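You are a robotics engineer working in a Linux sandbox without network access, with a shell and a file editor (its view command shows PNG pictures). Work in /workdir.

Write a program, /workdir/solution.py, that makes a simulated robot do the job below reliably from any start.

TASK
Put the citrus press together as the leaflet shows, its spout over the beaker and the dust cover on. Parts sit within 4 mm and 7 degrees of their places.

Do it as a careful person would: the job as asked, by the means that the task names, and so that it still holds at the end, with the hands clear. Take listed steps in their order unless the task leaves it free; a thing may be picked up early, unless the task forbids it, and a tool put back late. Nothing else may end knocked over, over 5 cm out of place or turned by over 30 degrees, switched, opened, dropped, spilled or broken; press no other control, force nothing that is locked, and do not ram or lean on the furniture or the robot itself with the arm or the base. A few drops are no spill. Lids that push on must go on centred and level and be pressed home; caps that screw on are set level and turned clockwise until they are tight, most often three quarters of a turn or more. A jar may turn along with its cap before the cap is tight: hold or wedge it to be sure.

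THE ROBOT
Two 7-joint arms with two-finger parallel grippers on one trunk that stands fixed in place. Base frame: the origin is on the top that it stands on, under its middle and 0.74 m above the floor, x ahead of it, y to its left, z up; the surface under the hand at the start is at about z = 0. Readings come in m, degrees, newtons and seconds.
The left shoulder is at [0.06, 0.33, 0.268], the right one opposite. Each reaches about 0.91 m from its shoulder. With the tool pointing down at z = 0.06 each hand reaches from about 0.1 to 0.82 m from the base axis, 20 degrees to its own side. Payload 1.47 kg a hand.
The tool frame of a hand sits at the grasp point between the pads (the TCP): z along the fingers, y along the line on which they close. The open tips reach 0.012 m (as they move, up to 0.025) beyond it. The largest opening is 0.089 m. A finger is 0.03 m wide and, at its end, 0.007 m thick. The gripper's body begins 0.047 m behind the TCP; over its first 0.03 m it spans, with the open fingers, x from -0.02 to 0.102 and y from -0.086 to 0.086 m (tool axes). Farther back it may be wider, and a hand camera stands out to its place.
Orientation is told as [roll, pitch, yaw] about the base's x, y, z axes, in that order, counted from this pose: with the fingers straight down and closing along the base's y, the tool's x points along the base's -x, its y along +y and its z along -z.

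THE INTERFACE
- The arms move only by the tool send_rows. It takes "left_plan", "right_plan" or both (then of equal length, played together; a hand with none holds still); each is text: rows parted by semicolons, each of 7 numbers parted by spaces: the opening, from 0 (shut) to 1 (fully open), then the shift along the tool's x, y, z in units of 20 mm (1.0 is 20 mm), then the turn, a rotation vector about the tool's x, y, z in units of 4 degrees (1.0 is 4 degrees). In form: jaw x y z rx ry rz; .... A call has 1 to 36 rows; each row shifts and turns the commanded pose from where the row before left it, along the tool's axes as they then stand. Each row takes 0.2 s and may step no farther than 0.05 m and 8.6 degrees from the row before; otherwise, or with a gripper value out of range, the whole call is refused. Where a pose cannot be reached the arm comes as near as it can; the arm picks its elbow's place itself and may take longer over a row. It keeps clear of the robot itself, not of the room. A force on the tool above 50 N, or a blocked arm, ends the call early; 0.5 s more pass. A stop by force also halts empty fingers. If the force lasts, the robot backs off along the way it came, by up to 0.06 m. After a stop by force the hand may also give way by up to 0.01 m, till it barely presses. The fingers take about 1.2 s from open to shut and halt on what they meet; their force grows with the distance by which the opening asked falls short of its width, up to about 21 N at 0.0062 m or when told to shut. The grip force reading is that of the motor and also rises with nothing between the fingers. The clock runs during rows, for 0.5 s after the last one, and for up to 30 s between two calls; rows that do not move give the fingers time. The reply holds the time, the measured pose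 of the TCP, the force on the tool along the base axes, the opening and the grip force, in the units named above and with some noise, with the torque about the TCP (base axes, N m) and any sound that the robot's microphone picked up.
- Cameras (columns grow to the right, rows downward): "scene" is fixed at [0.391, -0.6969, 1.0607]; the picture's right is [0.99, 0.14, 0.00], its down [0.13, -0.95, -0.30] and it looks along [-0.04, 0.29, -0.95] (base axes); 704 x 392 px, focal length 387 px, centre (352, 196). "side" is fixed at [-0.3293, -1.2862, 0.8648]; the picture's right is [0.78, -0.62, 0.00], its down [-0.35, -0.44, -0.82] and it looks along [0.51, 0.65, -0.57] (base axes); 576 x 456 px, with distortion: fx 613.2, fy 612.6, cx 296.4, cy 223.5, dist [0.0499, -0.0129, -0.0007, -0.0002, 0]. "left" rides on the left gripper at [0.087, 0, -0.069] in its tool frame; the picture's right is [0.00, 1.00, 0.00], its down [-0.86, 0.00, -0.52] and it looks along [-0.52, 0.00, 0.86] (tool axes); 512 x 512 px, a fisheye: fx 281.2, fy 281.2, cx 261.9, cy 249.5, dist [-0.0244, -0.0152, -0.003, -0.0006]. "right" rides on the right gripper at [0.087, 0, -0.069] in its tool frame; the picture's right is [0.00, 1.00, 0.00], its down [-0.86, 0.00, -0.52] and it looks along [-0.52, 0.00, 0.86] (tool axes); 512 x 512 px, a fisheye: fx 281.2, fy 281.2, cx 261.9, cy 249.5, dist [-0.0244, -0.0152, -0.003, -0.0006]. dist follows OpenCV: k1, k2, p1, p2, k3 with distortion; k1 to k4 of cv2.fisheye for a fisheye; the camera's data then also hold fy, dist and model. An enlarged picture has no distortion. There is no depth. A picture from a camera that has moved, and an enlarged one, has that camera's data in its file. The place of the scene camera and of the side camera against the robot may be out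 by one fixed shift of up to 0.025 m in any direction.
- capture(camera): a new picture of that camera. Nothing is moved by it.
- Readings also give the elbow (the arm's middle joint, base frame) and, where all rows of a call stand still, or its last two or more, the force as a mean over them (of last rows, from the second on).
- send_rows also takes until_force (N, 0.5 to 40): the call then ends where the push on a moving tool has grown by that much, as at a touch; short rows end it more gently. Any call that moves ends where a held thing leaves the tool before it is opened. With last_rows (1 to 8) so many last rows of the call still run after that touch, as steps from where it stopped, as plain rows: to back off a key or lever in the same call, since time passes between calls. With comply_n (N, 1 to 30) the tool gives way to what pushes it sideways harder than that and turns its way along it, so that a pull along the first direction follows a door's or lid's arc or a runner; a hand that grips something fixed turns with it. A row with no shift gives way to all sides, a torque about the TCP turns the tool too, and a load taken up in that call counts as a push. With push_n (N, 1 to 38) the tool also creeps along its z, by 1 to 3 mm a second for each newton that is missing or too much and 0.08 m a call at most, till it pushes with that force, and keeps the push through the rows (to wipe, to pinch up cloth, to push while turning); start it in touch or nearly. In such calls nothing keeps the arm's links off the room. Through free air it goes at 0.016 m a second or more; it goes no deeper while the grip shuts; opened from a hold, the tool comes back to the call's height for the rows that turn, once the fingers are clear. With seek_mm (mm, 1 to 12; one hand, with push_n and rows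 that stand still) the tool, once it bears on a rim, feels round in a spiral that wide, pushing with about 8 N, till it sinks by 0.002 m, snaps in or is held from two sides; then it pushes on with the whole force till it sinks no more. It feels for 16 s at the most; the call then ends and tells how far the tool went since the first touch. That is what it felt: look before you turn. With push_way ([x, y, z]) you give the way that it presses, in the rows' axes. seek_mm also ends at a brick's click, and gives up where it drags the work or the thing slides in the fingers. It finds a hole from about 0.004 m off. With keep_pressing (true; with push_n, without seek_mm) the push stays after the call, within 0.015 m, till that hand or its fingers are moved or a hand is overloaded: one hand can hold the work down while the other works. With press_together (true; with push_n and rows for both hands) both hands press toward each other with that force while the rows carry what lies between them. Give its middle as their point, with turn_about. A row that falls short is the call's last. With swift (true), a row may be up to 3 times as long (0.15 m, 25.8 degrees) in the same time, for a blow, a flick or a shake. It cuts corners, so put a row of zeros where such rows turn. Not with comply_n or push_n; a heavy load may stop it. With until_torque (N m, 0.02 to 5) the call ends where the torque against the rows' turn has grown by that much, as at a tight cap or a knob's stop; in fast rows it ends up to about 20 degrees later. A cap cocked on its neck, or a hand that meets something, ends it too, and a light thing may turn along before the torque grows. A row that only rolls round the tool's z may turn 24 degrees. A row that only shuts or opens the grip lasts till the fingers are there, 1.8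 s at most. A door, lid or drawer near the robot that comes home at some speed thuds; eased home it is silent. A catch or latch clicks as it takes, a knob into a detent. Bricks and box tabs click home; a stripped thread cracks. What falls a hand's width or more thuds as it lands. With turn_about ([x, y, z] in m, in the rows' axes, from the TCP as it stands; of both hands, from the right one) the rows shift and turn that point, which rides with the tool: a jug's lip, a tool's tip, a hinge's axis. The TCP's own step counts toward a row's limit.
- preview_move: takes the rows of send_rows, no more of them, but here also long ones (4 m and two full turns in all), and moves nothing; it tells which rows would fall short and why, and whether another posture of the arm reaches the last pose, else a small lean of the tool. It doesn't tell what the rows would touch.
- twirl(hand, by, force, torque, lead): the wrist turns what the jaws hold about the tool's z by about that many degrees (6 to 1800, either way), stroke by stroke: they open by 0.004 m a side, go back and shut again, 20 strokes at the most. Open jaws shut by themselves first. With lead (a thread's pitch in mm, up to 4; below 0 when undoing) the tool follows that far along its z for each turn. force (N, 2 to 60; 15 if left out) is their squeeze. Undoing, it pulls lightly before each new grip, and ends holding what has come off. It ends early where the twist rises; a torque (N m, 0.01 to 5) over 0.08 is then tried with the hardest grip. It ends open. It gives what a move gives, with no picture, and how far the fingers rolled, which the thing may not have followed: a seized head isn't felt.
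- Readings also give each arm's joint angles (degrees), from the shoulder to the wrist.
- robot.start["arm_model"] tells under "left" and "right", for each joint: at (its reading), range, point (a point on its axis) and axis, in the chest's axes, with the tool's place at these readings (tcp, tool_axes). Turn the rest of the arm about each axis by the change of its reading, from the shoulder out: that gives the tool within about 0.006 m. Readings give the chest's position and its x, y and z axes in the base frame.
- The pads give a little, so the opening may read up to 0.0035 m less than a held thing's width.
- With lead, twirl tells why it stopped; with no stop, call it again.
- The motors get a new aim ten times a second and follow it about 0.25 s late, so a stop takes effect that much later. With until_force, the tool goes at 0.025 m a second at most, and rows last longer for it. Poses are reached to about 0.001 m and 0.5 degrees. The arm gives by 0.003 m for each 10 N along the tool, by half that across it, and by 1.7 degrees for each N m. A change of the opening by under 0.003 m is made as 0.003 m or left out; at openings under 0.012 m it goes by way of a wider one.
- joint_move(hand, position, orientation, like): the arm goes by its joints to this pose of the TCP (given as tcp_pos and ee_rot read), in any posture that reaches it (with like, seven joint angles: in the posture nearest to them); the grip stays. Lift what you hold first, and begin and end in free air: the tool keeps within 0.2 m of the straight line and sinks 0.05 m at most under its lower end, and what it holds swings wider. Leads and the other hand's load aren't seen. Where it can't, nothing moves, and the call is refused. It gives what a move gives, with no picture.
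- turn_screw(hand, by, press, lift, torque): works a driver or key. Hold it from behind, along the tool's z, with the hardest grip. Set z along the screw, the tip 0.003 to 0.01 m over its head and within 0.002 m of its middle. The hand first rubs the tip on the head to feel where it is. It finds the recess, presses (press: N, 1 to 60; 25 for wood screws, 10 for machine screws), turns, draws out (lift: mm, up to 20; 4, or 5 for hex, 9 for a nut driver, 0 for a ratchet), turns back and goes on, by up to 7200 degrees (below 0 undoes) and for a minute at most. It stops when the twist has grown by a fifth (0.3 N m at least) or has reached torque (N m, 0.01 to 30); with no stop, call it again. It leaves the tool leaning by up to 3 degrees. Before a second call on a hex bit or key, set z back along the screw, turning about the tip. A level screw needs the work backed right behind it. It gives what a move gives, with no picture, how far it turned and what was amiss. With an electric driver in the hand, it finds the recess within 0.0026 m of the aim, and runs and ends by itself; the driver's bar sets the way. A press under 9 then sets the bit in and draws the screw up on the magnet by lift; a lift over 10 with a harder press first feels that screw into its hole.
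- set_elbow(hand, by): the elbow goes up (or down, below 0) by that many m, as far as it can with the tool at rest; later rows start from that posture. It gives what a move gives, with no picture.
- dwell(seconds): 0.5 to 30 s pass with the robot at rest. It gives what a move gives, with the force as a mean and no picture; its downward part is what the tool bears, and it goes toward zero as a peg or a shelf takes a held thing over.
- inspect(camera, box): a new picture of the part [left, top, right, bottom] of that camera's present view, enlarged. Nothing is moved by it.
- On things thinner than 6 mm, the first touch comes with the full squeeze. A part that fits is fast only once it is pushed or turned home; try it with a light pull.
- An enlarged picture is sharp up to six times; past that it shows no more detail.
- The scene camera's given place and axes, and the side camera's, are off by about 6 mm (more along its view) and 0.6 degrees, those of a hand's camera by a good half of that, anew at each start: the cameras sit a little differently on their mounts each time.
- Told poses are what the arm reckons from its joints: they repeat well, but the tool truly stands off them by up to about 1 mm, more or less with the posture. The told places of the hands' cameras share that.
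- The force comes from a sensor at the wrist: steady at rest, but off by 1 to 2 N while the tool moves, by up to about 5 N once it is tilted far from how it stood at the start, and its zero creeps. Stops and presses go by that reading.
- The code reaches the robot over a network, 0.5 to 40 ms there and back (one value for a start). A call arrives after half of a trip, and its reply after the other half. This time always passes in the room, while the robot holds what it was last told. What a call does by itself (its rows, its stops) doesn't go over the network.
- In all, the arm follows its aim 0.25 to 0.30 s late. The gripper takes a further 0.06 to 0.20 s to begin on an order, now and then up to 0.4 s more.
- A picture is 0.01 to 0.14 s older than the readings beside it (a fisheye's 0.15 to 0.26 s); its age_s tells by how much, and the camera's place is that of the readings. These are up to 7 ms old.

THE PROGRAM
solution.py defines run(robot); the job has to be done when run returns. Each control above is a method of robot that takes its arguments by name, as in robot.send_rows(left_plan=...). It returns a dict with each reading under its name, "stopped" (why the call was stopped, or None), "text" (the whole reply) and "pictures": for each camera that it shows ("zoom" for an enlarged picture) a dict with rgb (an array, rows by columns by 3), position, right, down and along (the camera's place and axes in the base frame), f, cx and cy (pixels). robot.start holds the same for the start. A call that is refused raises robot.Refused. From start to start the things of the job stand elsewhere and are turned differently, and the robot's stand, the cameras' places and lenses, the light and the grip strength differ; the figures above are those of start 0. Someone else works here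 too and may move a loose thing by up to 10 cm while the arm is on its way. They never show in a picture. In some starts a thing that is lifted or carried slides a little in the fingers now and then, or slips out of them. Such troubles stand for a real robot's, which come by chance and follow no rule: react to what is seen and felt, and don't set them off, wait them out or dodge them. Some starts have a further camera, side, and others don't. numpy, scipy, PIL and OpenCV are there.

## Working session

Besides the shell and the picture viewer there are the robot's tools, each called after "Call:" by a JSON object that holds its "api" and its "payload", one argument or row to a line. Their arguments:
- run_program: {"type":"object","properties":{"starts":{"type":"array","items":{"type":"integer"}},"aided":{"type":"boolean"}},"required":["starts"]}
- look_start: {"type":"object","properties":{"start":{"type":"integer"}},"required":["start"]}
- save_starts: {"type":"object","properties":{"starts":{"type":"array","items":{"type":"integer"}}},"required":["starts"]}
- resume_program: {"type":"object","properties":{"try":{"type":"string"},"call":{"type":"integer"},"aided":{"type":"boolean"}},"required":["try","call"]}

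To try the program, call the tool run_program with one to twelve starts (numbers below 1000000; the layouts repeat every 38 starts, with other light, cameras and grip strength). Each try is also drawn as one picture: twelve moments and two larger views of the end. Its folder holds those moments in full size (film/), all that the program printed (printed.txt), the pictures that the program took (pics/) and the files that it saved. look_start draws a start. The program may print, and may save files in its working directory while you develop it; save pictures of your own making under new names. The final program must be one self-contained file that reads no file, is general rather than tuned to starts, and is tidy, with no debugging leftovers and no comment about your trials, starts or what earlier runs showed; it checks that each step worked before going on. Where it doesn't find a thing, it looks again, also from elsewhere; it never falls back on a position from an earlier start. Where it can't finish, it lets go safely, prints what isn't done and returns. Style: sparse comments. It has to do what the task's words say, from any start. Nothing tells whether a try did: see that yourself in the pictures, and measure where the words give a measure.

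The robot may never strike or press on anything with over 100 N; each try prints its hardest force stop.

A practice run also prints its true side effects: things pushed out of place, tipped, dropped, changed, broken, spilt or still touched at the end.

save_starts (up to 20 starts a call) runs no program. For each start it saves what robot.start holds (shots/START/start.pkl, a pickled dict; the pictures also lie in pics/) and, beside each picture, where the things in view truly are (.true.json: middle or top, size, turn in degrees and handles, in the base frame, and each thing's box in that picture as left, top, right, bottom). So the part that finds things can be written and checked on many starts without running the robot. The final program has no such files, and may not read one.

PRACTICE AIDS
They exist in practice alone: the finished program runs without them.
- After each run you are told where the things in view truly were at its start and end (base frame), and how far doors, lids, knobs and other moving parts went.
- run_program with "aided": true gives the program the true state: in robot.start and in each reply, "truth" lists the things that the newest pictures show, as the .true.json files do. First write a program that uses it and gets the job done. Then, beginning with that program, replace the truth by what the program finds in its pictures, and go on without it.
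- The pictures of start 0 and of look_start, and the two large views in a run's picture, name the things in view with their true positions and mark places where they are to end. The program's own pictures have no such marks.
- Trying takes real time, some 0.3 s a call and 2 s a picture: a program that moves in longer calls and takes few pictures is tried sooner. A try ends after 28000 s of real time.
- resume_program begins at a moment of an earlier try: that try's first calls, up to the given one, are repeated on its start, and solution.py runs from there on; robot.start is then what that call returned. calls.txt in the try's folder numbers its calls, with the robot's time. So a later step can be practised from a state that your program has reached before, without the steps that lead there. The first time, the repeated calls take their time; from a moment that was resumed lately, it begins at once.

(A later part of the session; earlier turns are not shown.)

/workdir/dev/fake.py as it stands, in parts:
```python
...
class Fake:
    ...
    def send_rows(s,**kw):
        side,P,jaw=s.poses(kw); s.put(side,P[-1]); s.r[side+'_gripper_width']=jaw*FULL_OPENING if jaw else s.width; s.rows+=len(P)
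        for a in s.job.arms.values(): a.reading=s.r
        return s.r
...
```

Call:
{"api": "run_program", "payload": {
  "starts": [26,27,28,29,30,31],
  "aided": false
}}

```text
start 26: the program ran to its end; ended at 517 s after 325 calls; force stops 0; side effects: none; picture: runs/040_start26/film.png
truly, at the start (base frame, m): citrus press base middle [0.425, 0.144, 0.057], turned -113.0 degrees; drip dish middle [0.252, 0.234, 0.01], turned -93.0 degrees; juice beaker middle [0.293, -0.059, 0.033], turned -78.0 degrees; drive spindle middle [0.4, 0.01, 0.027], turned -54.0 degrees; spouted juice bowl middle [0.446, 0.346, 0.023], turned 72.0 degrees; pulp strainer middle [0.214, 0.358, 0.015], turned 166.0 degrees; pulp paddle middle [0.137, -0.047, 0.006], turned 162.0 degrees; small reamer cone middle [0.36, -0.14, 0.019], turned 25.0 degrees; large reamer cone middle [0.256, -0.228, 0.024], turned 118.0 degrees; dust cover middle [0.118, 0.138, 0.043], turned -22.0 degrees; leaflet middle [0.591, -0.215, 0.133], turned -87.0 degrees; oregano pot middle [0.425, 0.53, 0.043], turned -85.0 degrees; paprika pot middle [0.335, 0.53, 0.043], turned -82.0 degrees
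truly, at the end (base frame, m): citrus press base middle [0.425, 0.144, 0.057], turned -113.0 degrees; drip dish middle [0.368, 0.168, 0.016], turned -41.0 degrees; juice beaker middle [0.368, 0.169, 0.043], turned 34.0 degrees; drive spindle middle [0.462, 0.129, 0.129], turned -115.0 degrees; spouted juice bowl middle [0.445, 0.136, 0.118], turned -113.0 degrees; pulp strainer middle [0.463, 0.129, 0.141], turned 175.0 degrees; pulp paddle middle [0.462, 0.129, 0.14], turned 66.0 degrees; small reamer cone middle [0.462, 0.129, 0.165], turned 63.0 degrees; large reamer cone middle [0.462, 0.129, 0.173], turned 172.0 degrees; dust cover middle [0.462, 0.129, 0.183], turned 31.0 degrees; brown mailer right front ear middle [0.021, -0.809, 0.002], turned to -0.0 degrees (shut 90.0, open 0.0); brown mailer front wall middle [0.02, -0.7, 0.002], turned to 0.0 degrees (shut 90.0, open 0.0); brown mailer right wall top middle [0.103, -0.851, 0.002], turned to 0.0 degrees (shut 90.0, open 0.0); brown mailer right outer wall middle [0.103, -0.818, 0.002], turned to -0.0 degrees (shut 90.0, open 0.0); brown mailer right inner wall middle [0.103, -0.883, 0.002], turned to 0.0 degrees (shut 90.0, open 0.0)
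truly, parts that move: brown mailer front wall turns from 90 (shut) to 0 (open) degrees: 0 at the start, 0 to 0 on the way, 0 at the end; brown mailer right wall top turns from 90 (shut) to 0 (open) degrees: 0 at the start, 0 to 0 on the way, 0 at the end; brown mailer right outer wall turns from 90 (shut) to 0 (open) degrees: -0 at the start, -0 to -0 on the way, -0 at the end; brown mailer right inner wall turns from 90 (shut) to 0 (open) degrees: 0 at the start, 0 to 0 on the way, 0 at the end; brown mailer right front ear turns from 90 (shut) to 0 (open) degrees: -0 at the start, -0 to -0 on the way, -0 at the end; brown mailer left back ear turns from 90 (shut) to 0 (open) degrees: 0 at the start, 0 to 0 on the way, 0 at the end; brown mailer left lid wing turns from 90 (shut) to 0 (open) degrees: 0 at the start, 0 to 0 on the way, 0 at the end; brown mailer left outer wall turns from 90 (shut) to 0 (open) degrees: -0 at the start, -0 to -0 on the way, -0 at the end

start 27: the program ran to its end; ended at 542 s after 337 calls; force stops 0; side effects: none; picture: runs/040_start27/film.png
truly, at the start (base frame, m): citrus press base middle [0.37, -0.04, 0.057], turned -71.0 degrees; drip dish middle [0.177, 0.011, 0.01], turned -164.0 degrees; juice beaker middle [0.316, -0.366, 0.033], turned 179.0 degrees; drive spindle middle [0.415, 0.157, 0.027], turned -174.0 degrees; spouted juice bowl middle [0.452, 0.295, 0.023], turned -98.0 degrees; pulp strainer middle [0.156, 0.166, 0.015], turned -165.0 degrees; pulp paddle middle [0.214, -0.326, 0.006], turned -138.0 degrees; small reamer cone middle [0.45, -0.34, 0.019], turned -158.0 degrees; large reamer cone middle [0.339, -0.196, 0.024], turned -101.0 degrees; dust cover middle [0.148,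 -0.162, 0.043], turned 108.0 degrees; leaflet middle [0.613, -0.241, 0.133], turned -89.0 degrees; terracotta sample middle [0.23, -0.6, 0.008], turned -85.0 degrees; brown mailer left lid wing middle [0.269, -0.701, 0.002], turned to 0.0 degrees (shut 90.0, open 0.0)
truly, at the end (base frame, m): citrus press base middle [0.37, -0.04, 0.057], turned -71.0 degrees; drip dish middle [0.311, -0.059, 0.016], turned 139.0 degrees; juice beaker middle [0.312, -0.058, 0.043], turned -132.0 degrees; drive spindle middle [0.407, -0.026, 0.129], turned 109.0 degrees; spouted juice bowl middle [0.389, -0.033, 0.118], turned -70.0 degrees; pulp strainer middle [0.407, -0.026, 0.141], turned 147.0 degrees; pulp paddle middle [0.407, -0.026, 0.14], turned -70.0 degrees; large reamer cone middle [0.408, -0.027, 0.173], turned -98.0 degrees; dust cover middle [0.408, -0.026, 0.183], turned 104.0 degrees; brown mailer front wall middle [0.02, -0.8, 0.002], turned to 0.0 degrees (shut 90.0, open 0.0); brown mailer right front ear middle [0.021, -0.909, 0.002], turned to -0.0 degrees (shut 90.0, open 0.0); leaflet middle [0.613, -0.241, 0.133], turned -89.0 degrees; brown mailer left front ear middle [0.021, -0.691, 0.002], turned to -0.0 degrees (shut 90.0, open 0.0); brown mailer middle [0.103, -0.8, 0.002], turned -90.0 degrees
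truly, parts that move: brown mailer left lid wing turns from 90 (shut) to 0 (open) degrees: 0 at the start, 0 to 0 on the way, 0 at the end; brown mailer front wall turns from 90 (shut) to 0 (open) degrees: 0 at the start, 0 to 0 on the way, 0 at the end; brown mailer left front ear turns from 90 (shut) to 0 (open) degrees: -0 at the start, -0 to -0 on the way, -0 at the end; brown mailer left back ear turns from 90 (shut) to 0 (open) degrees: 0 at the start, 0 to 0 on the way, 0 at the end; brown mailer left inner wall turns from 90 (shut) to 0 (open) degrees: 0 at the start, 0 to 0 on the way, 0 at the end; brown mailer left wall top turns from 90 (shut) to 0 (open) degrees: 0 at the start, 0 to 0 on the way, 0 at the end; brown mailer left outer wall turns from 90 (shut) to 0 (open) degrees: -0 at the start, -0 to -0 on the way, -0 at the end; brown mailer right front ear turns from 90 (shut) to 0 (open) degrees: -0 at the start, -0 to -0 on the way, -0 at the end

start 28: the program ran to its end; ended at 510 s after 314 calls; force stops 0; side effects: none; picture: runs/040_start28/film.png
truly, at the start (base frame, m): citrus press base middle [0.37, 0.015, 0.057], turned -89.0 degrees; drip dish middle [0.139, -0.03, 0.01], turned -39.0 degrees; juice beaker middle [0.443, -0.329, 0.033], turned 97.0 degrees; drive spindle middle [0.52, -0.049, 0.027], turned -136.0 degrees; spouted juice bowl middle [0.474, 0.224, 0.023], turned 2.0 degrees; pulp strainer middle [0.128, 0.11, 0.015], turned 10.0 degrees; pulp paddle middle [0.248, -0.155, 0.006], turned 64.0 degrees; small reamer cone middle [0.229, -0.296, 0.019], turned 89.0 degrees; large reamer cone middle [0.166, -0.128, 0.024], turned -100.0 degrees; dust cover middle [0.394, -0.174, 0.043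], turned 2.0 degrees; leaflet middle [0.634, -0.296, 0.133], turned -89.0 degrees
truly, at the end (base frame, m): citrus press base middle [0.37, 0.015, 0.057], turned -89.0 degrees; drip dish middle [0.308, 0.013, 0.016], turned 141.0 degrees; juice beaker middle [0.309, 0.014, 0.043], turned 143.0 degrees; drive spindle middle [0.41, 0.015, 0.129], turned 90.0 degrees; spouted juice bowl middle [0.391, 0.015, 0.118], turned -88.0 degrees; pulp strainer middle [0.41, 0.016, 0.141], turned 101.0 degrees; pulp paddle middle [0.41, 0.015, 0.14], turned 90.0 degrees; small reamer cone middle [0.41, 0.016, 0.165], turned 91.0 degrees; large reamer cone middle [0.411, 0.015, 0.173], turned -69.0 degrees; dust cover middle [0.41, 0.016, 0.183], turned 18.0 degrees; brown mailer front wall middle [0.02, -0.8, 0.002], turned to 0.0 degrees (shut 90.0, open 0.0); brown mailer right front ear middle [0.021, -0.909, 0.002], turned to -0.0 degrees (shut 90.0, open 0.0); brown mailer left front ear middle [0.021, -0.691, 0.002], turned to -0.0 degrees (shut 90.0, open 0.0); brown mailer middle [0.104, -0.8, 0.002], turned -90.0 degrees
truly, parts that move: brown mailer front wall turns from 90 (shut) to 0 (open) degrees: 0 at the start, 0 to 0 on the way, 0 at the end; brown mailer left front ear turns from 90 (shut) to 0 (open) degrees: -0 at the start, -0 to -0 on the way, -0 at the end; brown mailer left back ear turns from 90 (shut) to 0 (open) degrees: 0 at the start, 0 to 0 on the way, 0 at the end; brown mailer left inner wall turns from 90 (shut) to 0 (open) degrees: 0 at the start, 0 to 0 on the way, 0 at the end; brown mailer left lid wing turns from 90 (shut) to 0 (open) degrees: 0 at the start, 0 to 0 on the way, 0 at the end; brown mailer left wall top turns from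 90 (shut) to 0 (open) degrees: 0 at the start, 0 to 0 on the way, 0 at the end; brown mailer left outer wall turns from 90 (shut) to 0 (open) degrees: -0 at the start, -0 to -0 on the way, -0 at the end; brown mailer right front ear turns from 90 (shut) to 0 (open) degrees: -0 at the start, -0 to -0 on the way, -0 at the end

start 29: the program ran to its end; ended at 495 s after 310 calls; force stops 0; side effects: none; picture: runs/040_start29/film.png
truly, at the start (base frame, m): citrus press base middle [0.38, 0.041, 0.057], turned -88.0 degrees; drip dish middle [0.168, 0.104, 0.01], turned -78.0 degrees; juice beaker middle [0.156, -0.218, 0.033], turned 8.0 degrees; drive spindle middle [0.116, 0.029, 0.027], turned -143.0 degrees; spouted juice bowl middle [0.568, 0.232, 0.023], turned -133.0 degrees; pulp strainer middle [0.375, 0.249, 0.015], turned 114.0 degrees; pulp paddle middle [0.127, -0.05, 0.006], turned 93.0 degrees; small reamer cone middle [0.258, -0.315, 0.019], turned -10.0 degrees; large reamer cone middle [0.297, -0.089, 0.024], turned -22.0 degrees; dust cover middle [0.431, -0.148, 0.043], turned -93.0 degrees; leaflet middle [0.614, -0.293, 0.133], turned -89.0 degrees; paprika pot middle [0.335, 0.43, 0.043], turned -82.0 degrees; oregano pot middle [0.425, 0.43, 0.043], turned -85.0 degrees
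truly, at the end (base frame, m): citrus press base middle [0.38, 0.041, 0.057], turned -88.0 degrees; drip dish middle [0.318, 0.039, 0.016], turned 1.0 degrees; juice beaker middle [0.319, 0.039, 0.043], turned -35.0 degrees; drive spindle middle [0.42, 0.043, 0.129], turned -177.0 degrees; spouted juice bowl middle [0.402, 0.042, 0.118], turned -88.0 degrees; pulp strainer middle [0.421, 0.043, 0.141], turned 87.0 degrees; pulp paddle middle [0.42, 0.042, 0.14], turned 93.0 degrees; small reamer cone middle [0.421, 0.042, 0.165], turned 8.0 degrees; large reamer cone middle [0.421, 0.042, 0.173], turned -4.0 degrees; dust cover middle [0.422, 0.043, 0.183], turned -90.0 degrees; brown mailer front wall middle [0.02, -0.8, 0.002], turned to 0.0 degrees (shut 90.0, open 0.0); brown mailer right front ear middle [0.021, -0.909, 0.002], turned to -0.0 degrees (shut 90.0, open 0.0); brown mailer left front ear middle [0.021, -0.691, 0.002], turned to -0.0 degrees (shut 90.0, open 0.0); brown mailer middle [0.103, -0.8, 0.002], turned -90.0 degrees
truly, parts that move: brown mailer front wall turns from 90 (shut) to 0 (open) degrees: 0 at the start, 0 to 0 on the way, 0 at the end; brown mailer left front ear turns from 90 (shut) to 0 (open) degrees: -0 at the start, -0 to -0 on the way, -0 at the end; brown mailer left back ear turns from 90 (shut) to 0 (open) degrees: 0 at the start, 0 to 0 on the way, 0 at the end; brown mailer left inner wall turns from 90 (shut) to 0 (open) degrees: 0 at the start, 0 to 0 on the way, 0 at the end; brown mailer left lid wing turns from 90 (shut) to 0 (open) degrees: 0 at the start, 0 to 0 on the way, 0 at the end; brown mailer left wall top turns from 90 (shut) to 0 (open) degrees: 0 at the start, 0 to 0 on the way, 0 at the end; brown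 mailer left outer wall turns from 90 (shut) to 0 (open) degrees: -0 at the start, -0 to -0 on the way, -0 at the end; brown mailer right front ear turns from 90 (shut) to 0 (open) degrees: -0 at the start, -0 to -0 on the way, -0 at the end

start 30: the program ran to its end; ended at 529 s after 330 calls; force stops 0; side effects: none; picture: runs/040_start30/film.png
truly, at the start (base frame, m): citrus press base middle [0.37, -0.009, 0.057], turned -99.0 degrees; drip dish middle [0.185, -0.096, 0.01], turned -166.0 degrees; juice beaker middle [0.472, -0.299, 0.033], turned -156.0 degrees; drive spindle middle [0.278, -0.183, 0.027], turned 151.0 degrees; spouted juice bowl middle [0.396, 0.174, 0.023], turned -176.0 degrees; pulp strainer middle [0.167, 0.19, 0.015], turned 7.0 degrees; pulp paddle middle [0.116, -0.222, 0.006], turned -28.0 degrees; small reamer cone middle [0.195, 0.067, 0.019], turned -162.0 degrees; large reamer cone middle [0.199, -0.331, 0.024], turned -82.0 degrees; dust cover middle [0.434, -0.176, 0.043], turned -81.0 degrees; leaflet middle [0.629, -0.28, 0.133], turned -90.0 degrees; terracotta sample middle [0.23, -0.6, 0.008], turned -85.0 degrees
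truly, at the end (base frame, m): citrus press base middle [0.37, -0.009, 0.057], turned -99.0 degrees; drip dish middle [0.308, 0.0, 0.016], turned -72.0 degrees; juice beaker middle [0.308, 0.001, 0.043], turned -105.0 degrees; drive spindle middle [0.41, -0.016, 0.129], turned 171.0 degrees; spouted juice bowl middle [0.39, -0.013, 0.118], turned -99.0 degrees; pulp strainer middle [0.41, -0.015, 0.141], turned -35.0 degrees; pulp paddle middle [0.41, -0.016, 0.14], turned 81.0 degrees; small reamer cone middle [0.409, -0.016, 0.165], turned 170.0 degrees; large reamer cone middle [0.409, -0.016, 0.173], turned -46.0 degrees; dust cover middle [0.409, -0.016, 0.183], turned 0.0 degrees
truly, parts that move: brown mailer front wall turns from 90 (shut) to 0 (open) degrees: 0 at the start, 0 to 0 on the way, 0 at the end; brown mailer right front ear turns from 90 (shut) to 0 (open) degrees: -0 at the start, -0 to -0 on the way, -0 at the end; brown mailer left front ear turns from 90 (shut) to 0 (open) degrees: -0 at the start, -0 to -0 on the way, -0 at the end; brown mailer left back ear turns from 90 (shut) to 0 (open) degrees: 0 at the start, 0 to 0 on the way, 0 at the end; brown mailer left inner wall turns from 90 (shut) to 0 (open) degrees: 0 at the start, 0 to 0 on the way, 0 at the end; brown mailer left lid wing turns from 90 (shut) to 0 (open) degrees: 0 at the start, 0 to 0 on the way, 0 at the end; brown mailer left wall top turns from 90 (shut) to 0 (open) degrees: 0 at the start, 0 to 0 on the way, 0 at the end; brown mailer left outer wall turns from 90 (shut) to 0 (open) degrees: -0 at the start, -0 to -0 on the way, -0 at the end

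start 31: the program ran to its end; ended at 552 s after 333 calls; force stops 0; side effects: none; picture: runs/040_start31/film.png
truly, at the start (base frame, m): citrus press base middle [0.35, -0.045, 0.057], turned -83.0 degrees; drip dish middle [0.169, -0.195, 0.01], turned 31.0 degrees; juice beaker middle [0.281, -0.339, 0.033], turned -51.0 degrees; drive spindle middle [0.274, 0.15, 0.027], turned 6.0 degrees; spouted juice bowl middle [0.394, 0.208, 0.023], turned -11.0 degrees; pulp strainer middle [0.053, 0.158, 0.015], turned 152.0 degrees; pulp paddle middle [0.378, -0.417, 0.006], turned 94.0 degrees; small reamer cone middle [0.268, -0.189, 0.019], turned 53.0 degrees; large reamer cone middle [0.178, -0.372, 0.024], turned 11.0 degrees; dust cover middle [0.395, -0.207, 0.043], turned -93.0 degrees; leaflet middle [0.579, -0.33, 0.133], turned -90.0 degrees; terracotta sample middle [0.18, -0.65, 0.008], turned -85.0 degrees
truly, at the end (base frame, m): citrus press base middle [0.35, -0.045, 0.057], turned -83.0 degrees; drip dish middle [0.288, -0.052, 0.016], turned 38.0 degrees; juice beaker middle [0.29, -0.052, 0.043], turned 76.0 degrees; drive spindle middle [0.39, -0.04, 0.129], turned -85.0 degrees; spouted juice bowl middle [0.371, -0.042, 0.118], turned -83.0 degrees; pulp strainer middle [0.391, -0.04, 0.141], turned 114.0 degrees; pulp paddle middle [0.389, -0.04, 0.14], turned -85.0 degrees; small reamer cone middle [0.39, -0.04, 0.165], turned 1.0 degrees; large reamer cone middle [0.39, -0.04, 0.173], turned 48.0 degrees; dust cover middle [0.392, -0.039, 0.183], turned -102.0 degrees
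truly, parts that move: brown mailer front wall turns from 90 (shut) to 0 (open) degrees: 0 at the start, 0 to 0 on the way, 0 at the end; brown mailer left front ear turns from 90 (shut) to 0 (open) degrees: -0 at the start, -0 to -0 on the way, -0 at the end; brown mailer right front ear turns from 90 (shut) to 0 (open) degrees: -0 at the start, -0 to -0 on the way, -0 at the end; brown mailer left outer wall turns from 90 (shut) to 0 (open) degrees: -0 at the start, -0 to -0 on the way, -0 at the end; brown mailer right outer wall turns from 90 (shut) to 0 (open) degrees: -0 at the start, -0 to -0 on the way, -0 at the end; brown mailer left lid wing turns from 90 (shut) to 0 (open) degrees: 0 at the start, 0 to 0 on the way, 0 at the end; brown mailer left back ear turns from 90 (shut) to 0 (open) degrees: 0 at the start, 0 to 0 on the way, 0 at the end; brown mailer left inner wall turns from 90 (shut) to 0 (open) degrees: 0 at the start, 0 to 0 on the way, 0 at the end
```

```bash
cd /workdir && python3 dev/judge.py <<E
26: citrus press base middle [0.425, 0.144, 0.057], turned -113.0 degrees; drip dish middle [0.368, 0.168, 0.016], turned -41.0 degrees; juice beaker middle [0.368, 0.169, 0.043], turned 34.0 degrees; drive spindle middle [0.462, 0.129, 0.129], turned -115.0 degrees; spouted juice bowl middle [0.445, 0.136, 0.118], turned -113.0 degrees; pulp strainer middle [0.463, 0.129, 0.141], turned 175.0 degrees; pulp paddle middle [0.462, 0.129, 0.14], turned 66.0 degrees; small reamer cone middle [0.462, 0.129, 0.165], turned 63.0 degrees; large reamer cone middle [0.462, 0.129, 0.173], turned 172.0 degrees; dust cover middle [0.462, 0.129, 0.183], turned 31.0 degrees
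27: citrus press base middle [0.37, -0.04, 0.057], turned -71.0 degrees; drip dish middle [0.311, -0.059, 0.016], turned 139.0 degrees; juice beaker middle [0.312, -0.058, 0.043], turned -132.0 degrees; drive spindle middle [0.407, -0.026, 0.129], turned 109.0 degrees; spouted juice bowl middle [0.389, -0.033, 0.118], turned -70.0 degrees; pulp strainer middle [0.407, -0.026, 0.141], turned 147.0 degrees; pulp paddle middle [0.407, -0.026, 0.14], turned -70.0 degrees; large reamer cone middle [0.408, -0.027, 0.173], turned -98.0 degrees; dust cover middle [0.408, -0.026, 0.183], turned 104.0 degrees
28: citrus press base middle [0.37, 0.015, 0.057], turned -89.0 degrees; drip dish middle [0.308, 0.013, 0.016], turned 141.0 degrees; juice beaker middle [0.309, 0.014, 0.043], turned 143.0 degrees; drive spindle middle [0.41, 0.015, 0.129], turned 90.0 degrees; spouted juice bowl middle [0.391, 0.015, 0.118], turned -88.0 degrees; pulp strainer middle [0.41, 0.016, 0.141], turned 101.0 degrees; pulp paddle middle [0.41, 0.015, 0.14], turned 90.0 degrees; small reamer cone middle [0.41, 0.016, 0.165], turned 91.0 degrees; large reamer cone middle [0.411, 0.015, 0.173], turned -69.0 degrees; dust cover middle [0.41, 0.016, 0.183], turned 18.0 degrees
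29: citrus press base middle [0.38, 0.041, 0.057], turned -88.0 degrees; drip dish middle [0.318, 0.039, 0.016], turned 1.0 degrees; juice beaker middle [0.319, 0.039, 0.043], turned -35.0 degrees; drive spindle middle [0.42, 0.043, 0.129], turned -177.0 degrees; spouted juice bowl middle [0.402, 0.042, 0.118], turned -88.0 degrees; pulp strainer middle [0.421, 0.043, 0.141], turned 87.0 degrees; pulp paddle middle [0.42, 0.042, 0.14], turned 93.0 degrees; small reamer cone middle [0.421, 0.042, 0.165], turned 8.0 degrees; large reamer cone middle [0.421, 0.042, 0.173], turned -4.0 degrees; dust cover middle [0.422, 0.043, 0.183], turned -90.0 degrees
30: citrus press base middle [0.37, -0.009, 0.057], turned -99.0 degrees; drip dish middle [0.308, 0.0, 0.016], turned -72.0 degrees; juice beaker middle [0.308, 0.001, 0.043], turned -105.0 degrees; drive spindle middle [0.41, -0.016, 0.129], turned 171.0 degrees; spouted juice bowl middle [0.39, -0.013, 0.118], turned -99.0 degrees; pulp strainer middle [0.41, -0.015, 0.141], turned -35.0 degrees; pulp paddle middle [0.41, -0.016, 0.14], turned 81.0 degrees; small reamer cone middle [0.409, -0.016, 0.165], turned 170.0 degrees; large reamer cone middle [0.409, -0.016, 0.173], turned -46.0 degrees; dust cover middle [0.409, -0.016, 0.183], turned 0.0 degrees
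31: citrus press base middle [0.35, -0.045, 0.057], turned -83.0 degrees; drip dish middle [0.288, -0.052, 0.016], turned 38.0 degrees; juice beaker middle [0.29, -0.052, 0.043], turned 76.0 degrees; drive spindle middle [0.39, -0.04, 0.129], turned -85.0 degrees; spouted juice bowl middle [0.371, -0.042, 0.118], turned -83.0 degrees; pulp strainer middle [0.391, -0.04, 0.141], turned 114.0 degrees; pulp paddle middle [0.389, -0.04, 0.14], turned -85.0 degrees; small reamer cone middle [0.39, -0.04, 0.165], turned 1.0 degrees; large reamer cone middle [0.39, -0.04, 0.173], turned 48.0 degrees; dust cover middle [0.392, -0.039, 0.183], turned -102.0 degrees
E
for s in 26 27 28 29 30 31; do echo "== $s"; cat runs/040_start$s/printed.txt; done; cat dev/judge.py
```

```text
26 dish 0.6, beaker 0.8, spindle 0.8/-2°, bowl 0.9/0°, strainer 1.3, paddle 0.7/-1°, cone 0.7/-4°, cone 0.7, cover 0.7
27 dish 1.3, beaker 2.3, spindle 1.4/0°, bowl 1.0/1°, strainer 1.3, paddle 1.3/1°, small reamer cone ?, cone 0.2, cover 1.0
28 dish 1.0, beaker 1.0, spindle 0.9/-1°, bowl 0.6/1°, strainer 0.3, paddle 0.7/-1°, cone 0.3/0°, cone 1.2, cover 0.3
29 dish 0.5, beaker 1.0, spindle 0.8/1°, bowl 1.2/0°, strainer 1.2, paddle 0.4/1°, cone 1.1/6°, cone 1.1, cover 2.1
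30 dish 1.1, beaker 0.8, spindle 1.0/0°, bowl 1.1/0°, strainer 0.6, paddle 0.9/0°, cone 0.9/-1°, cone 0.9, cover 0.9
31 dish 0.9, beaker 1.6, spindle 0.6/-2°, bowl 0.7/0°, strainer 1.3, paddle 0.7/-2°, cone 0.3/-6°, cone 0.3, cover 2.6
== 26
== 27
== 28
== 29
== 30
== 31
# paste-free judge: reads "truly, at the end" lines from a text file
import sys,re,numpy as np
SE={'drip dish':(-102,15.5,0),'juice beaker':(-102,43,0),'drive spindle':(0,129.5,90),'spouted juice bowl':(-19,117.5,360),'pulp strainer':(0,141,0),'pulp paddle':(0,140,180),'small reamer cone':(0,165,90),'large reamer cone':(0,173,0),'dust cover':(0,183,0)}
for l in sys.stdin:
    P={n.strip():(np.array([float(x),float(y),float(z)])*1e3,float(a)) for n,x,y,z,a in re.findall(r'([a-z][a-z ]+) middle \[(\S+), (\S+), (\S+)\], turned (\S+) deg',l)}
    if 'citrus press base' not in P: continue
    b,A=P['citrus press base']; c,s=np.cos(np.radians(A)),np.sin(np.radians(A)); o=[]
    for n,(y,z,per) in SE.items():
        if n not in P: o.append(n+' ?'); continue
        p,a=P[n]; want=np.array([b[0]-s*(y+40),b[1]+c*(y+40),z]); d=np.linalg.norm(p-want); w=(a-A+per/2)%per-per/2 if per else 0
        o.append('%s %.1f%s%s'%(n.split()[-1],d,'/%d°'%w if per else '','!!' if d>4 or abs(w)>7 else ''))
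    print(l[:l.index(':')][:12],', '.join(o))
```

View /workdir/runs/040_start27/film.png

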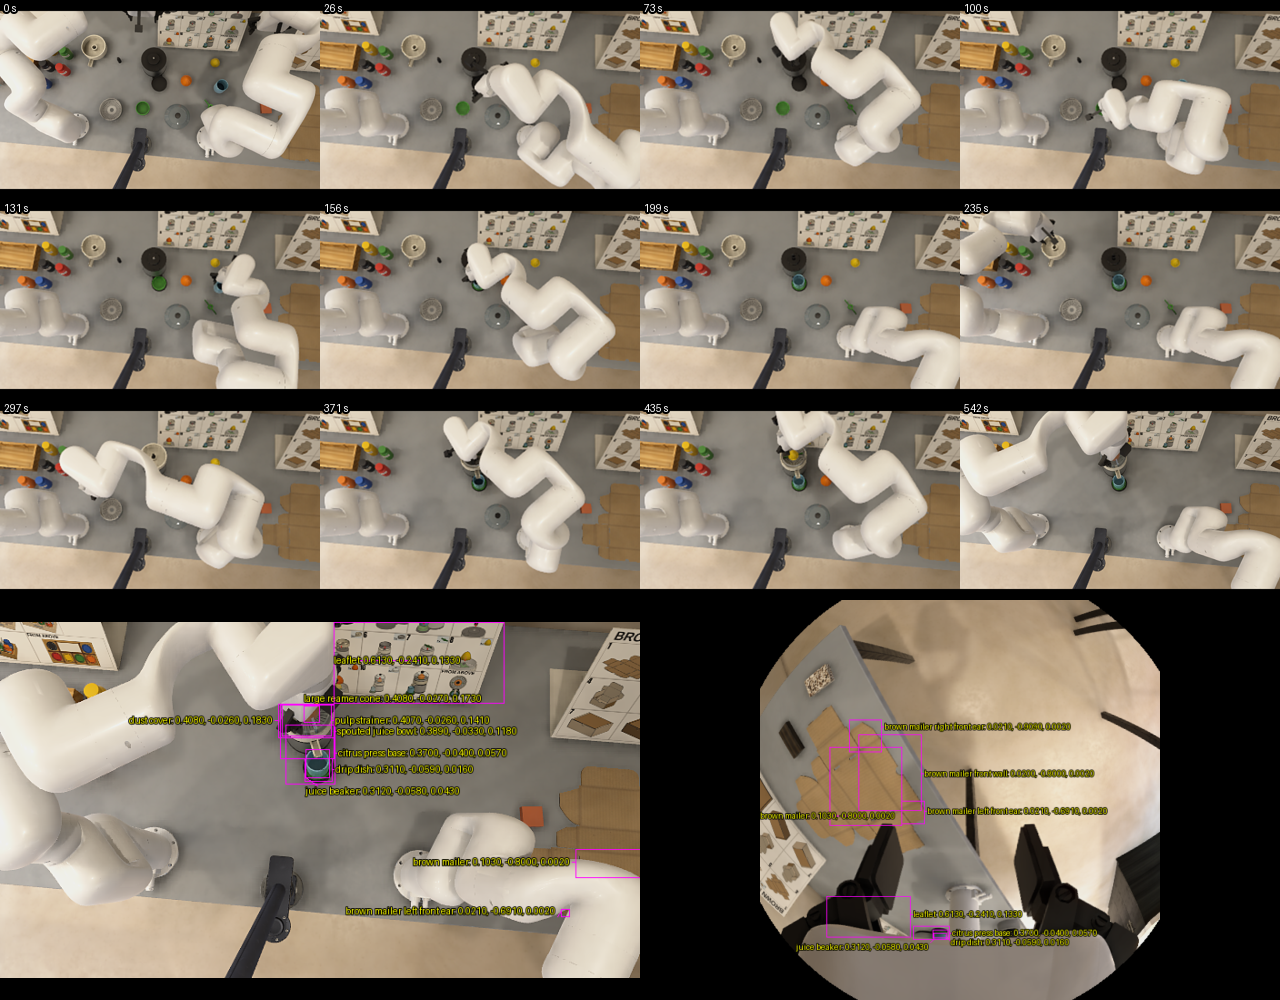

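```bash
cd /workdir && ls runs/040_start29 runs/040_start29/film | head -50; ls dev src tmp | head -120; grep -rl "small reamer" runs/040_start29 runs/039_start130 2>/dev/null | head; grep -n "" runs/040_start29/calls.txt | sed -n 215,262p | cut -c1-200
```

```text
runs/040_start29:
calls.txt
film
film.png
pics
printed.txt
solution.py

runs/040_start29/film:
00_0s.png
01_18s.png
02_72s.png
03_95s.png
04_124s.png
05_153s.png
06_194s.png
07_230s.png
08_294s.png
09_349s.png
10_436s.png
11_495s.png
dev:
acc.py
build.sh
data.py
e1.py
e10.py
e11.py
e12.py
e13.py
e14.py
e15.py
e16.py
e17.py
e18.py
e19.py
e2.py
e20.py
e3.py
e4.py
e5.py
e6.py
e7.py
e8.py
e9.py
fake.py
fake2.py
final.py
hook.py
judge.py
lay.py
lib0.py
lint.py
measure.py
mont.py
pk2png.py
probe_bowl.py
probe_reach.py
shapes0.py
sum.py
t_cal.py
t_detect.py
t_easel.py
t_plan.py
t_tray.py
trace.py
unproj.py

src:
10_geom.py
20_parts.py
30_vision.py
40_arm.py
45_plan.py
50_job.py

tmp:
a.png
b.png
f1.txt
f2.txt
final.py
final_v1.py
final_v2.py
final_v3.py
fit_ba.png
fit_be.png
fit_bo.png
fit_cg.png
fit_di.png
fit_lc.png
fit_pa.png
fit_sc.png
fit_sp.png
fit_st.png
m.png
m2.png
m3.png
m4.png
o1
o2
probe.py
reach.json
sc0.png
sc1.png
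sc2.png
sol_016.py
src_016
src_before_tidy
t.py
runs/039_start130/solution.py
215:215 350.3 s send_rows
216:216 355.1 s send_rows
217:217 356.4 s send_rows
218:218 358.6 s send_rows
219:219 358.7 s inspect
220:220 359.1 s preview_move
221:221 361.9 s send_rows
222:222 363.8 s joint_move
223:223 365.5 s send_rows
224:224 365.6 s preview_move
225:225 370.1 s send_rows
226:226 370.1 s inspect
227:227 372.0 s send_rows
228:228 372.0 s inspect
229:229 373.3 s send_rows
230:230 376.6 s send_rows
231:231 378.2 s send_rows
232:232 378.2 s inspect
233:233 379.9 s send_rows
234:234 381.5 s send_rows
235:235 381.6 s preview_move
236:236 386.7 s send_rows
237:237 386.8 s inspect
238:238 389.6 s send_rows
239:239 389.6 s inspect
240:240 391.0 s send_rows
241:241 394.1 s send_rows
242:242 395.5 s send_rows
243:243 397.6 s send_rows
244:244 397.7 s inspect
245:245 397.9 s preview_move
246:246 400.5 s send_rows
247:247 402.2 s joint_move
248:248 403.1 s send_rows
249:249 403.2 s preview_move
250:250 407.0 s send_rows
251:251 407.0 s inspect
252:252 408.6 s send_rows
253:253 408.7 s inspect
254:254 409.9 s send_rows
255:255 414.1 s send_rows
256:256 415.7 s send_rows
257:257 415.7 s inspect
258:258 417.3 s send_rows
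259:259 418.9 s send_rows
260:260 418.9 s preview_move
261:261 422.3 s send_rows
262:262 422.4 s inspect
```

```bash
cd /workdir && sed -n 890,1083p solution.py
```

```text
# ---------------------------------------------------------------- the arms

SHOULDER = {'left': np.array([0.06, 0.33, 0.268]), 'right': np.array([0.06, -0.33, 0.268])}
OUTWARD = {'left': 1, 'right': -1}
OTHER = {'left': 'right', 'right': 'left'}
UPPER_ARM, FOREARM, WRIST_OFFSET, HAND_LENGTH = 0.2977, 0.3511, 0.076, 0.247
FULL_OPENING = 0.0888
DOWN = np.diag([-1.0, 1, -1, 1])
STILL = [0.0] * 6


def tool(x, y, z, yaw, lean=0.0):
    """A pose with the fingers down; a positive lean raises the camera."""
    return frame(x, y, z, yaw) @ DOWN @ turn('y', lean)


def heading(T):
    return math.degrees(math.atan2(-T[0, 1], T[1, 1]))


def bearing(side, T):
    """Distance and direction of the tool from the shoulder, and the wrist's turn (0 to 360) against that."""
    d = T[:2, 3] - SHOULDER[side][:2]
    azimuth = math.degrees(math.atan2(d[1], d[0]))
    return norm(d), azimuth, (heading(T) - azimuth) % 360


def around(side, r, azimuth, z, wrist, lean=0.0):
    x, y = SHOULDER[side][:2] + r * np.array([math.cos(math.radians(azimuth)), math.sin(math.radians(azimuth))])
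    return tool(x, y, z, azimuth + wrist, lean)


def wrist_centre(side, T):
    """The wrist's centre as seen from the shoulder, for an arm that lies in an upright plane."""
    p = T[:3, 3] - HAND_LENGTH * T[:3, 2] - SHOULDER[side]
    out = np.array([p[0], p[1], 0])
    out = out - T[:3, 2] * (out @ T[:3, 2])
    return p - WRIST_OFFSET * out / (norm(out) + 1e-9)


def plain_posture(side, T):
    """Joint angles with the elbow up and the arm in one upright plane."""
    w = wrist_centre(side, T)
    d = np.clip(norm(w), 0.14, 0.647)
    inner = math.acos((UPPER_ARM ** 2 + d * d - FOREARM ** 2) / (2 * UPPER_ARM * d))
    j2 = math.degrees(math.atan2(norm(w[:2]), w[2]) - inner) - 10.2
    j4 = math.degrees(math.acos((d * d - UPPER_ARM ** 2 - FOREARM ** 2) / (2 * UPPER_ARM * FOREARM))) + 22.9
    azimuth = math.degrees(math.atan2(w[1], w[0]))
    pitch = math.degrees(math.atan2(T[:2, 2] @ w[:2] / norm(w[:2]), -T[2, 2]))
    j7 = (heading(T) - azimuth) % 360 - 180
    return [round(v, 1) for v in (-OUTWARD[side] * azimuth, j2, 0, j4, 0, 180 - j2 - j4 - pitch, OUTWARD[side] * j7)]


def strain(side, T):
    """0 for a pose that comes easily to the arm, more towards its limits, infinite beyond them."""
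    w = wrist_centre(side, T)
    twisted = max(abs(bearing(side, T)[2] - 180), abs(plain_posture(side, T)[6]))
    if not 0.11 < norm(w) < 0.638 or twisted > 155 or norm(w[:2]) < 0.06:
        return math.inf
    return 1.5 * ramp(norm(w), 0.2, 0.11) + ramp(norm(w), 0.57, 0.64) + ramp(twisted, 100, 160) + twisted / 1000


def between(A, B, s):
    T = A @ twist([0, 0, 0, *(s * Rotation.from_matrix(A[:3, :3].T @ B[:3, :3]).as_rotvec())])
    T[:3, 3] = A[:3, 3] + s * (B[:3, 3] - A[:3, 3])
    return T


def sweep(side, A, B):
    """Poses after A up to B that go round the shoulder and keep the wrist within its range."""
    ends = [np.array([*bearing(side, T)[:2], T[2, 3], bearing(side, T)[2]]) for T in (A, B)]
    leans = [inv(around(side, *e)) @ T for e, T in zip(ends, (A, B))]
    d = ends[1] - ends[0]
    n = int(max(gap(A, B)[0] / 0.028, abs(d[1] + d[3]) / 7.5, abs(d[3]) / 12, gap(*leans)[1] / 5)) + 1
    return [around(side, *(ends[0] + d * i / n)) @ between(*leans, i / n) for i in range(1, n + 1)]


def drawn_in(side, T):
    """A like pose at an easy distance from the shoulder and from the rest of the robot."""
    r, azimuth, wrist = bearing(side, T)
    for away in range(0, 90, 5):
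        U = around(side, np.clip(r, 0.26, 0.54), azimuth + OUTWARD[side] * away, 0, wrist)
        if min(norm(U[:2, 3]), norm(U[:2, 3] - SHOULDER[OTHER[side]][:2])) > 0.23:
            break
    return U @ inv(around(side, r, azimuth, 0, wrist)) @ T


def backed(T, dz):
    """The tool drawn up by dz in the plane of its pads."""
    up = np.array([0, 0, 1.0]) - T[2, 1] * T[:3, 1]
    return frame(*(dz * up / up[2])) @ T


class Arm:
    def __init__(self, robot, side):
        self.robot, self.side = robot, side
        self.reading = robot.start
        self.opening = FULL_OPENING
        self.mount, self.calibrated, self.parked, self.glare = np.eye(4), False, False, 0.0
        self.lens = robot.capture(camera=side)['pictures'][side]
        self.camera = inv(self.pose) @ View(self.lens).told

    def read(self, name):
        return np.array(self.reading[self.side + '_' + name], float)

    @property
    def pose(self):
        T = frame(*self.read('tcp_pos'))
        T[:3, :3] = Rotation.from_euler('xyz', self.read('ee_rot'), degrees=True).as_matrix() @ DOWN[:3, :3]
        return T

    @property
    def width(self):
        return float(np.clip(self.read('gripper_width'), 0, FULL_OPENING))

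    @property
    def handicap(self):
        return 0.25 * self.parked + 0.3 * (not self.calibrated) + 2 * self.glare

    def rows(self, poses, step, spin):
        rows, T = [], self.pose
        for goal in poses:
            d, a = gap(T, goal)
            n = max(1, math.ceil(d / step), math.ceil(a / spin))
            line = [between(T, goal, i / n) for i in range(n + 1)]
            for A, B in zip(line, line[1:]):
                D = inv(A) @ B
                rows.append([*(D[:3, 3] / 0.02), *(Rotation.from_matrix(D[:3, :3]).as_rotvec(degrees=True) / 4)])
            T = goal
        return rows

    def plan(self, rows):
        jaw = min(1.0, self.opening / FULL_OPENING)
        return {self.side + '_plan': '; '.join(' '.join('%.4f' % v for v in (jaw, *row)) for row in rows)}

    def send(self, rows, **options):
        for i in range(0, len(rows), 36):
            self.reading = self.robot.send_rows(**self.plan(rows[i:i + 36]), **options)
            if self.reading['stopped']:
                break
        return self.reading['stopped']

    def move(self, poses, step=0.032, spin=8.0):
        return self.send(self.rows(poses, step, spin) + [STILL] * 2)

    def feel(self, T, force, step=0.005, **options):
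        """Go slowly towards T and stop at a touch."""
        return self.send(self.rows([T], step, 2.0), until_force=force, **options)

    def can_follow(self, poses):
        poses = poses[::-1][::len(poses) // 30 + 1][::-1]
        try:
            return 'every row is in reach' in self.robot.preview_move(**self.plan(self.rows(poses, 10, 100)))['text']
        except self.robot.Refused:
            return False

    def swing(self, T):
        """Go to T by the joints, into the plain posture."""
        angles = Rotation.from_matrix(T[:3, :3] @ DOWN[:3, :3]).as_euler('xyz', degrees=True)
        try:
            self.reading = self.robot.joint_move(hand=self.side, position=[float(v) for v in T[:3, 3]],
                                                 orientation=[float(v) for v in angles],
                                                 like=plain_posture(self.side, T))
        except self.robot.Refused:
            return False
        self.parked = False
        self.send([STILL] * 2)
        return gap(self.pose, T)[0] < 0.01

    def set_opening(self, opening):
        self.opening = min(opening, FULL_OPENING)
        return self.send([STILL] * 2)

    def view(self, picture):
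        return View(picture, self.mount, [(gripper_shape(self.width), self.pose)], self.side)

    def picture(self):
        return self.view(self.robot.capture(camera=self.side)['pictures'][self.side])

    def close_up(self, points, margin=0.012):
        """An enlarged picture that holds the given points."""
        eye = View(self.lens)
        eye.told = self.pose @ self.camera
        eye.set_mount(self.mount)
        uv = eye.project(points)
        middle = (uv.min(0) + uv.max(0)) / 2
        half = np.ptp(uv, axis=0).max() / 2 + margin * eye.scale(np.mean(points, 0))
        half = np.clip(half, eye.w / 12, eye.w / 3)
        middle = np.clip(middle, half, np.array([eye.w, eye.h]) - half)
        box = [int(round(v)) for v in (*(middle - half), *(middle + half))]
        return self.view(self.robot.inspect(camera=self.side, box=box)['pictures']['zoom'])


# ---------------------------------------------------------------- planning
```

```bash
cd /workdir && cp solution.py tmp/final_v3.py && cat > solution.py <<'E'
import numpy as np
def run(robot):
    s = robot.start
    side = min(('left', 'right'), key=lambda k: s[k + '_tcp_pos'][2])
    print(side, s[side + '_tcp_pos'], s[side + '_ee_rot'], s[side + '_gripper_width'], s[side+'_ft_force'], s[side+'_wrist_torque'])
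    def go(rows, **o):
        r = robot.send_rows(**{side + '_plan': '; '.join('0 0 0 %.4f 0 0 %.4f' % x for x in rows)}, **o)
        print(r['t'], r[side + '_tcp_pos'], r[side + '_ee_rot'], r[side + '_ft_force'], r[side + '_wrist_torque'], r['stopped'])
        return r
    go([(-0.05, 0), (0, 0), (0, 0)])
    for way in (1, -1, 1, -1):
        go([(0, way * 0.25)] * 26, until_torque=0.04)
E
```

```text
(no output)
```

Call:
{"api": "resume_program", "payload": {
  "try": "040_start29",
  "call": 241,
  "aided": true
}}

```text
start 29: the program ran to its end; ended at 418 s after 5 calls; force stops 0; side effects: cp lemon is still touched; picture: runs/041_start29/film.png
truly, at the start (base frame, m): citrus press base middle [0.38, 0.041, 0.057], turned -88.0 degrees; drip dish middle [0.168, 0.104, 0.01], turned -78.0 degrees; juice beaker middle [0.156, -0.218, 0.033], turned 8.0 degrees; drive spindle middle [0.116, 0.029, 0.027], turned -143.0 degrees; spouted juice bowl middle [0.568, 0.232, 0.023], turned -133.0 degrees; pulp strainer middle [0.375, 0.249, 0.015], turned 114.0 degrees; pulp paddle middle [0.127, -0.05, 0.006], turned 93.0 degrees; small reamer cone middle [0.258, -0.315, 0.019], turned -10.0 degrees; large reamer cone middle [0.297, -0.089, 0.024], turned -22.0 degrees; dust cover middle [0.431, -0.148, 0.043], turned -93.0 degrees; leaflet middle [0.614, -0.293, 0.133], turned -89.0 degrees; paprika pot middle [0.335, 0.43, 0.043], turned -82.0 degrees; oregano pot middle [0.425, 0.43, 0.043], turned -85.0 degrees
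truly, at the end (base frame, m): citrus press base middle [0.38, 0.041, 0.057], turned -88.0 degrees; drip dish middle [0.318, 0.039, 0.016], turned 1.0 degrees; juice beaker middle [0.319, 0.039, 0.043], turned -35.0 degrees; drive spindle middle [0.42, 0.043, 0.13], turned -168.0 degrees; spouted juice bowl middle [0.402, 0.042, 0.118], turned -88.0 degrees; pulp strainer middle [0.421, 0.043, 0.141], turned 87.0 degrees; pulp paddle middle [0.421, 0.042, 0.14], turned 102.0 degrees; small reamer cone middle [0.421, 0.042, 0.167], turned 16.0 degrees; large reamer cone middle [0.297, -0.089, 0.024], turned -22.0 degrees; dust cover middle [0.431, -0.148, 0.043], turned -93.0 degrees; leaflet middle [0.614, -0.293, 0.133], turned -89.0 degrees; brown mailer front wall middle [0.02, -0.8, 0.002], turned to 0.0 degrees (shut 90.0, open 0.0); brown mailer right front ear middle [0.021, -0.909, 0.002], turned to -0.0 degrees (shut 90.0, open 0.0); oregano pot middle [0.425, 0.43, 0.043], turned -85.0 degrees; paprika pot middle [0.335, 0.43, 0.043], turned -82.0 degrees; brown mailer left front ear middle [0.021, -0.691, 0.002], turned to -0.0 degrees (shut 90.0, open 0.0)
truly, parts that move: brown mailer front wall turns from 90 (shut) to 0 (open) degrees: 0 at the start, 0 to 0 on the way, 0 at the end; brown mailer left front ear turns from 90 (shut) to 0 (open) degrees: -0 at the start, -0 to -0 on the way, -0 at the end; brown mailer left back ear turns from 90 (shut) to 0 (open) degrees: 0 at the start, 0 to 0 on the way, 0 at the end; brown mailer left inner wall turns from 90 (shut) to 0 (open) degrees: 0 at the start, 0 to 0 on the way, 0 at the end; brown mailer left lid wing turns from 90 (shut) to 0 (open) degrees: 0 at the start, 0 to 0 on the way, 0 at the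 end; brown mailer left wall top turns from 90 (shut) to 0 (open) degrees: 0 at the start, 0 to 0 on the way, 0 at the end; brown mailer left outer wall turns from 90 (shut) to 0 (open) degrees: -0 at the start, -0 to -0 on the way, -0 at the end; brown mailer right front ear turns from 90 (shut) to 0 (open) degrees: -0 at the start, -0 to -0 on the way, -0 at the end
left [0.4206, 0.0431, 0.1775] [-0.1, 12.2, 92.3] 0.0394 [0.0, 0.5, 0.7] [0.0, 0.04, 0.0]
395.3 [0.4207, 0.043, 0.1782] [-0.1, 12.3, 92.3] [0.1, 0.2, -0.1] [-0.03, 0.03, 0.0] None
400.0 [0.4202, 0.0429, 0.1785] [-3.5, 11.4, 74.8] [-1.2, 0.3, 0.4] [-0.02, 0.01, 0.04] stopped in row 18 (left hand): the torque grew by the amount asked; the commanded pose is now the measured one
405.9 [0.4207, 0.0438, 0.1784] [1.6, 12.2, 100.8] [0.0, 0.5, 0.4] [-0.04, -0.04, -0.02] stopped in row 26 (left hand): the torque grew by the amount asked; the commanded pose is now the measured one
411.8 [0.4202, 0.0437, 0.1785] [-3.9, 11.5, 75.1] [-0.5, 0.2, 0.4] [-0.02, 0.04, 0.02] stopped in row 26 (left hand): the torque grew by the amount asked; the commanded pose is now the measured one
417.8 [0.4211, 0.0436, 0.1789] [1.6, 12.2, 101.2] [0.3, 0.4, 0.1] [-0.02, -0.02, -0.02] stopped in row 26 (left hand): the torque grew by the amount asked; the commanded pose is now the measured one
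```

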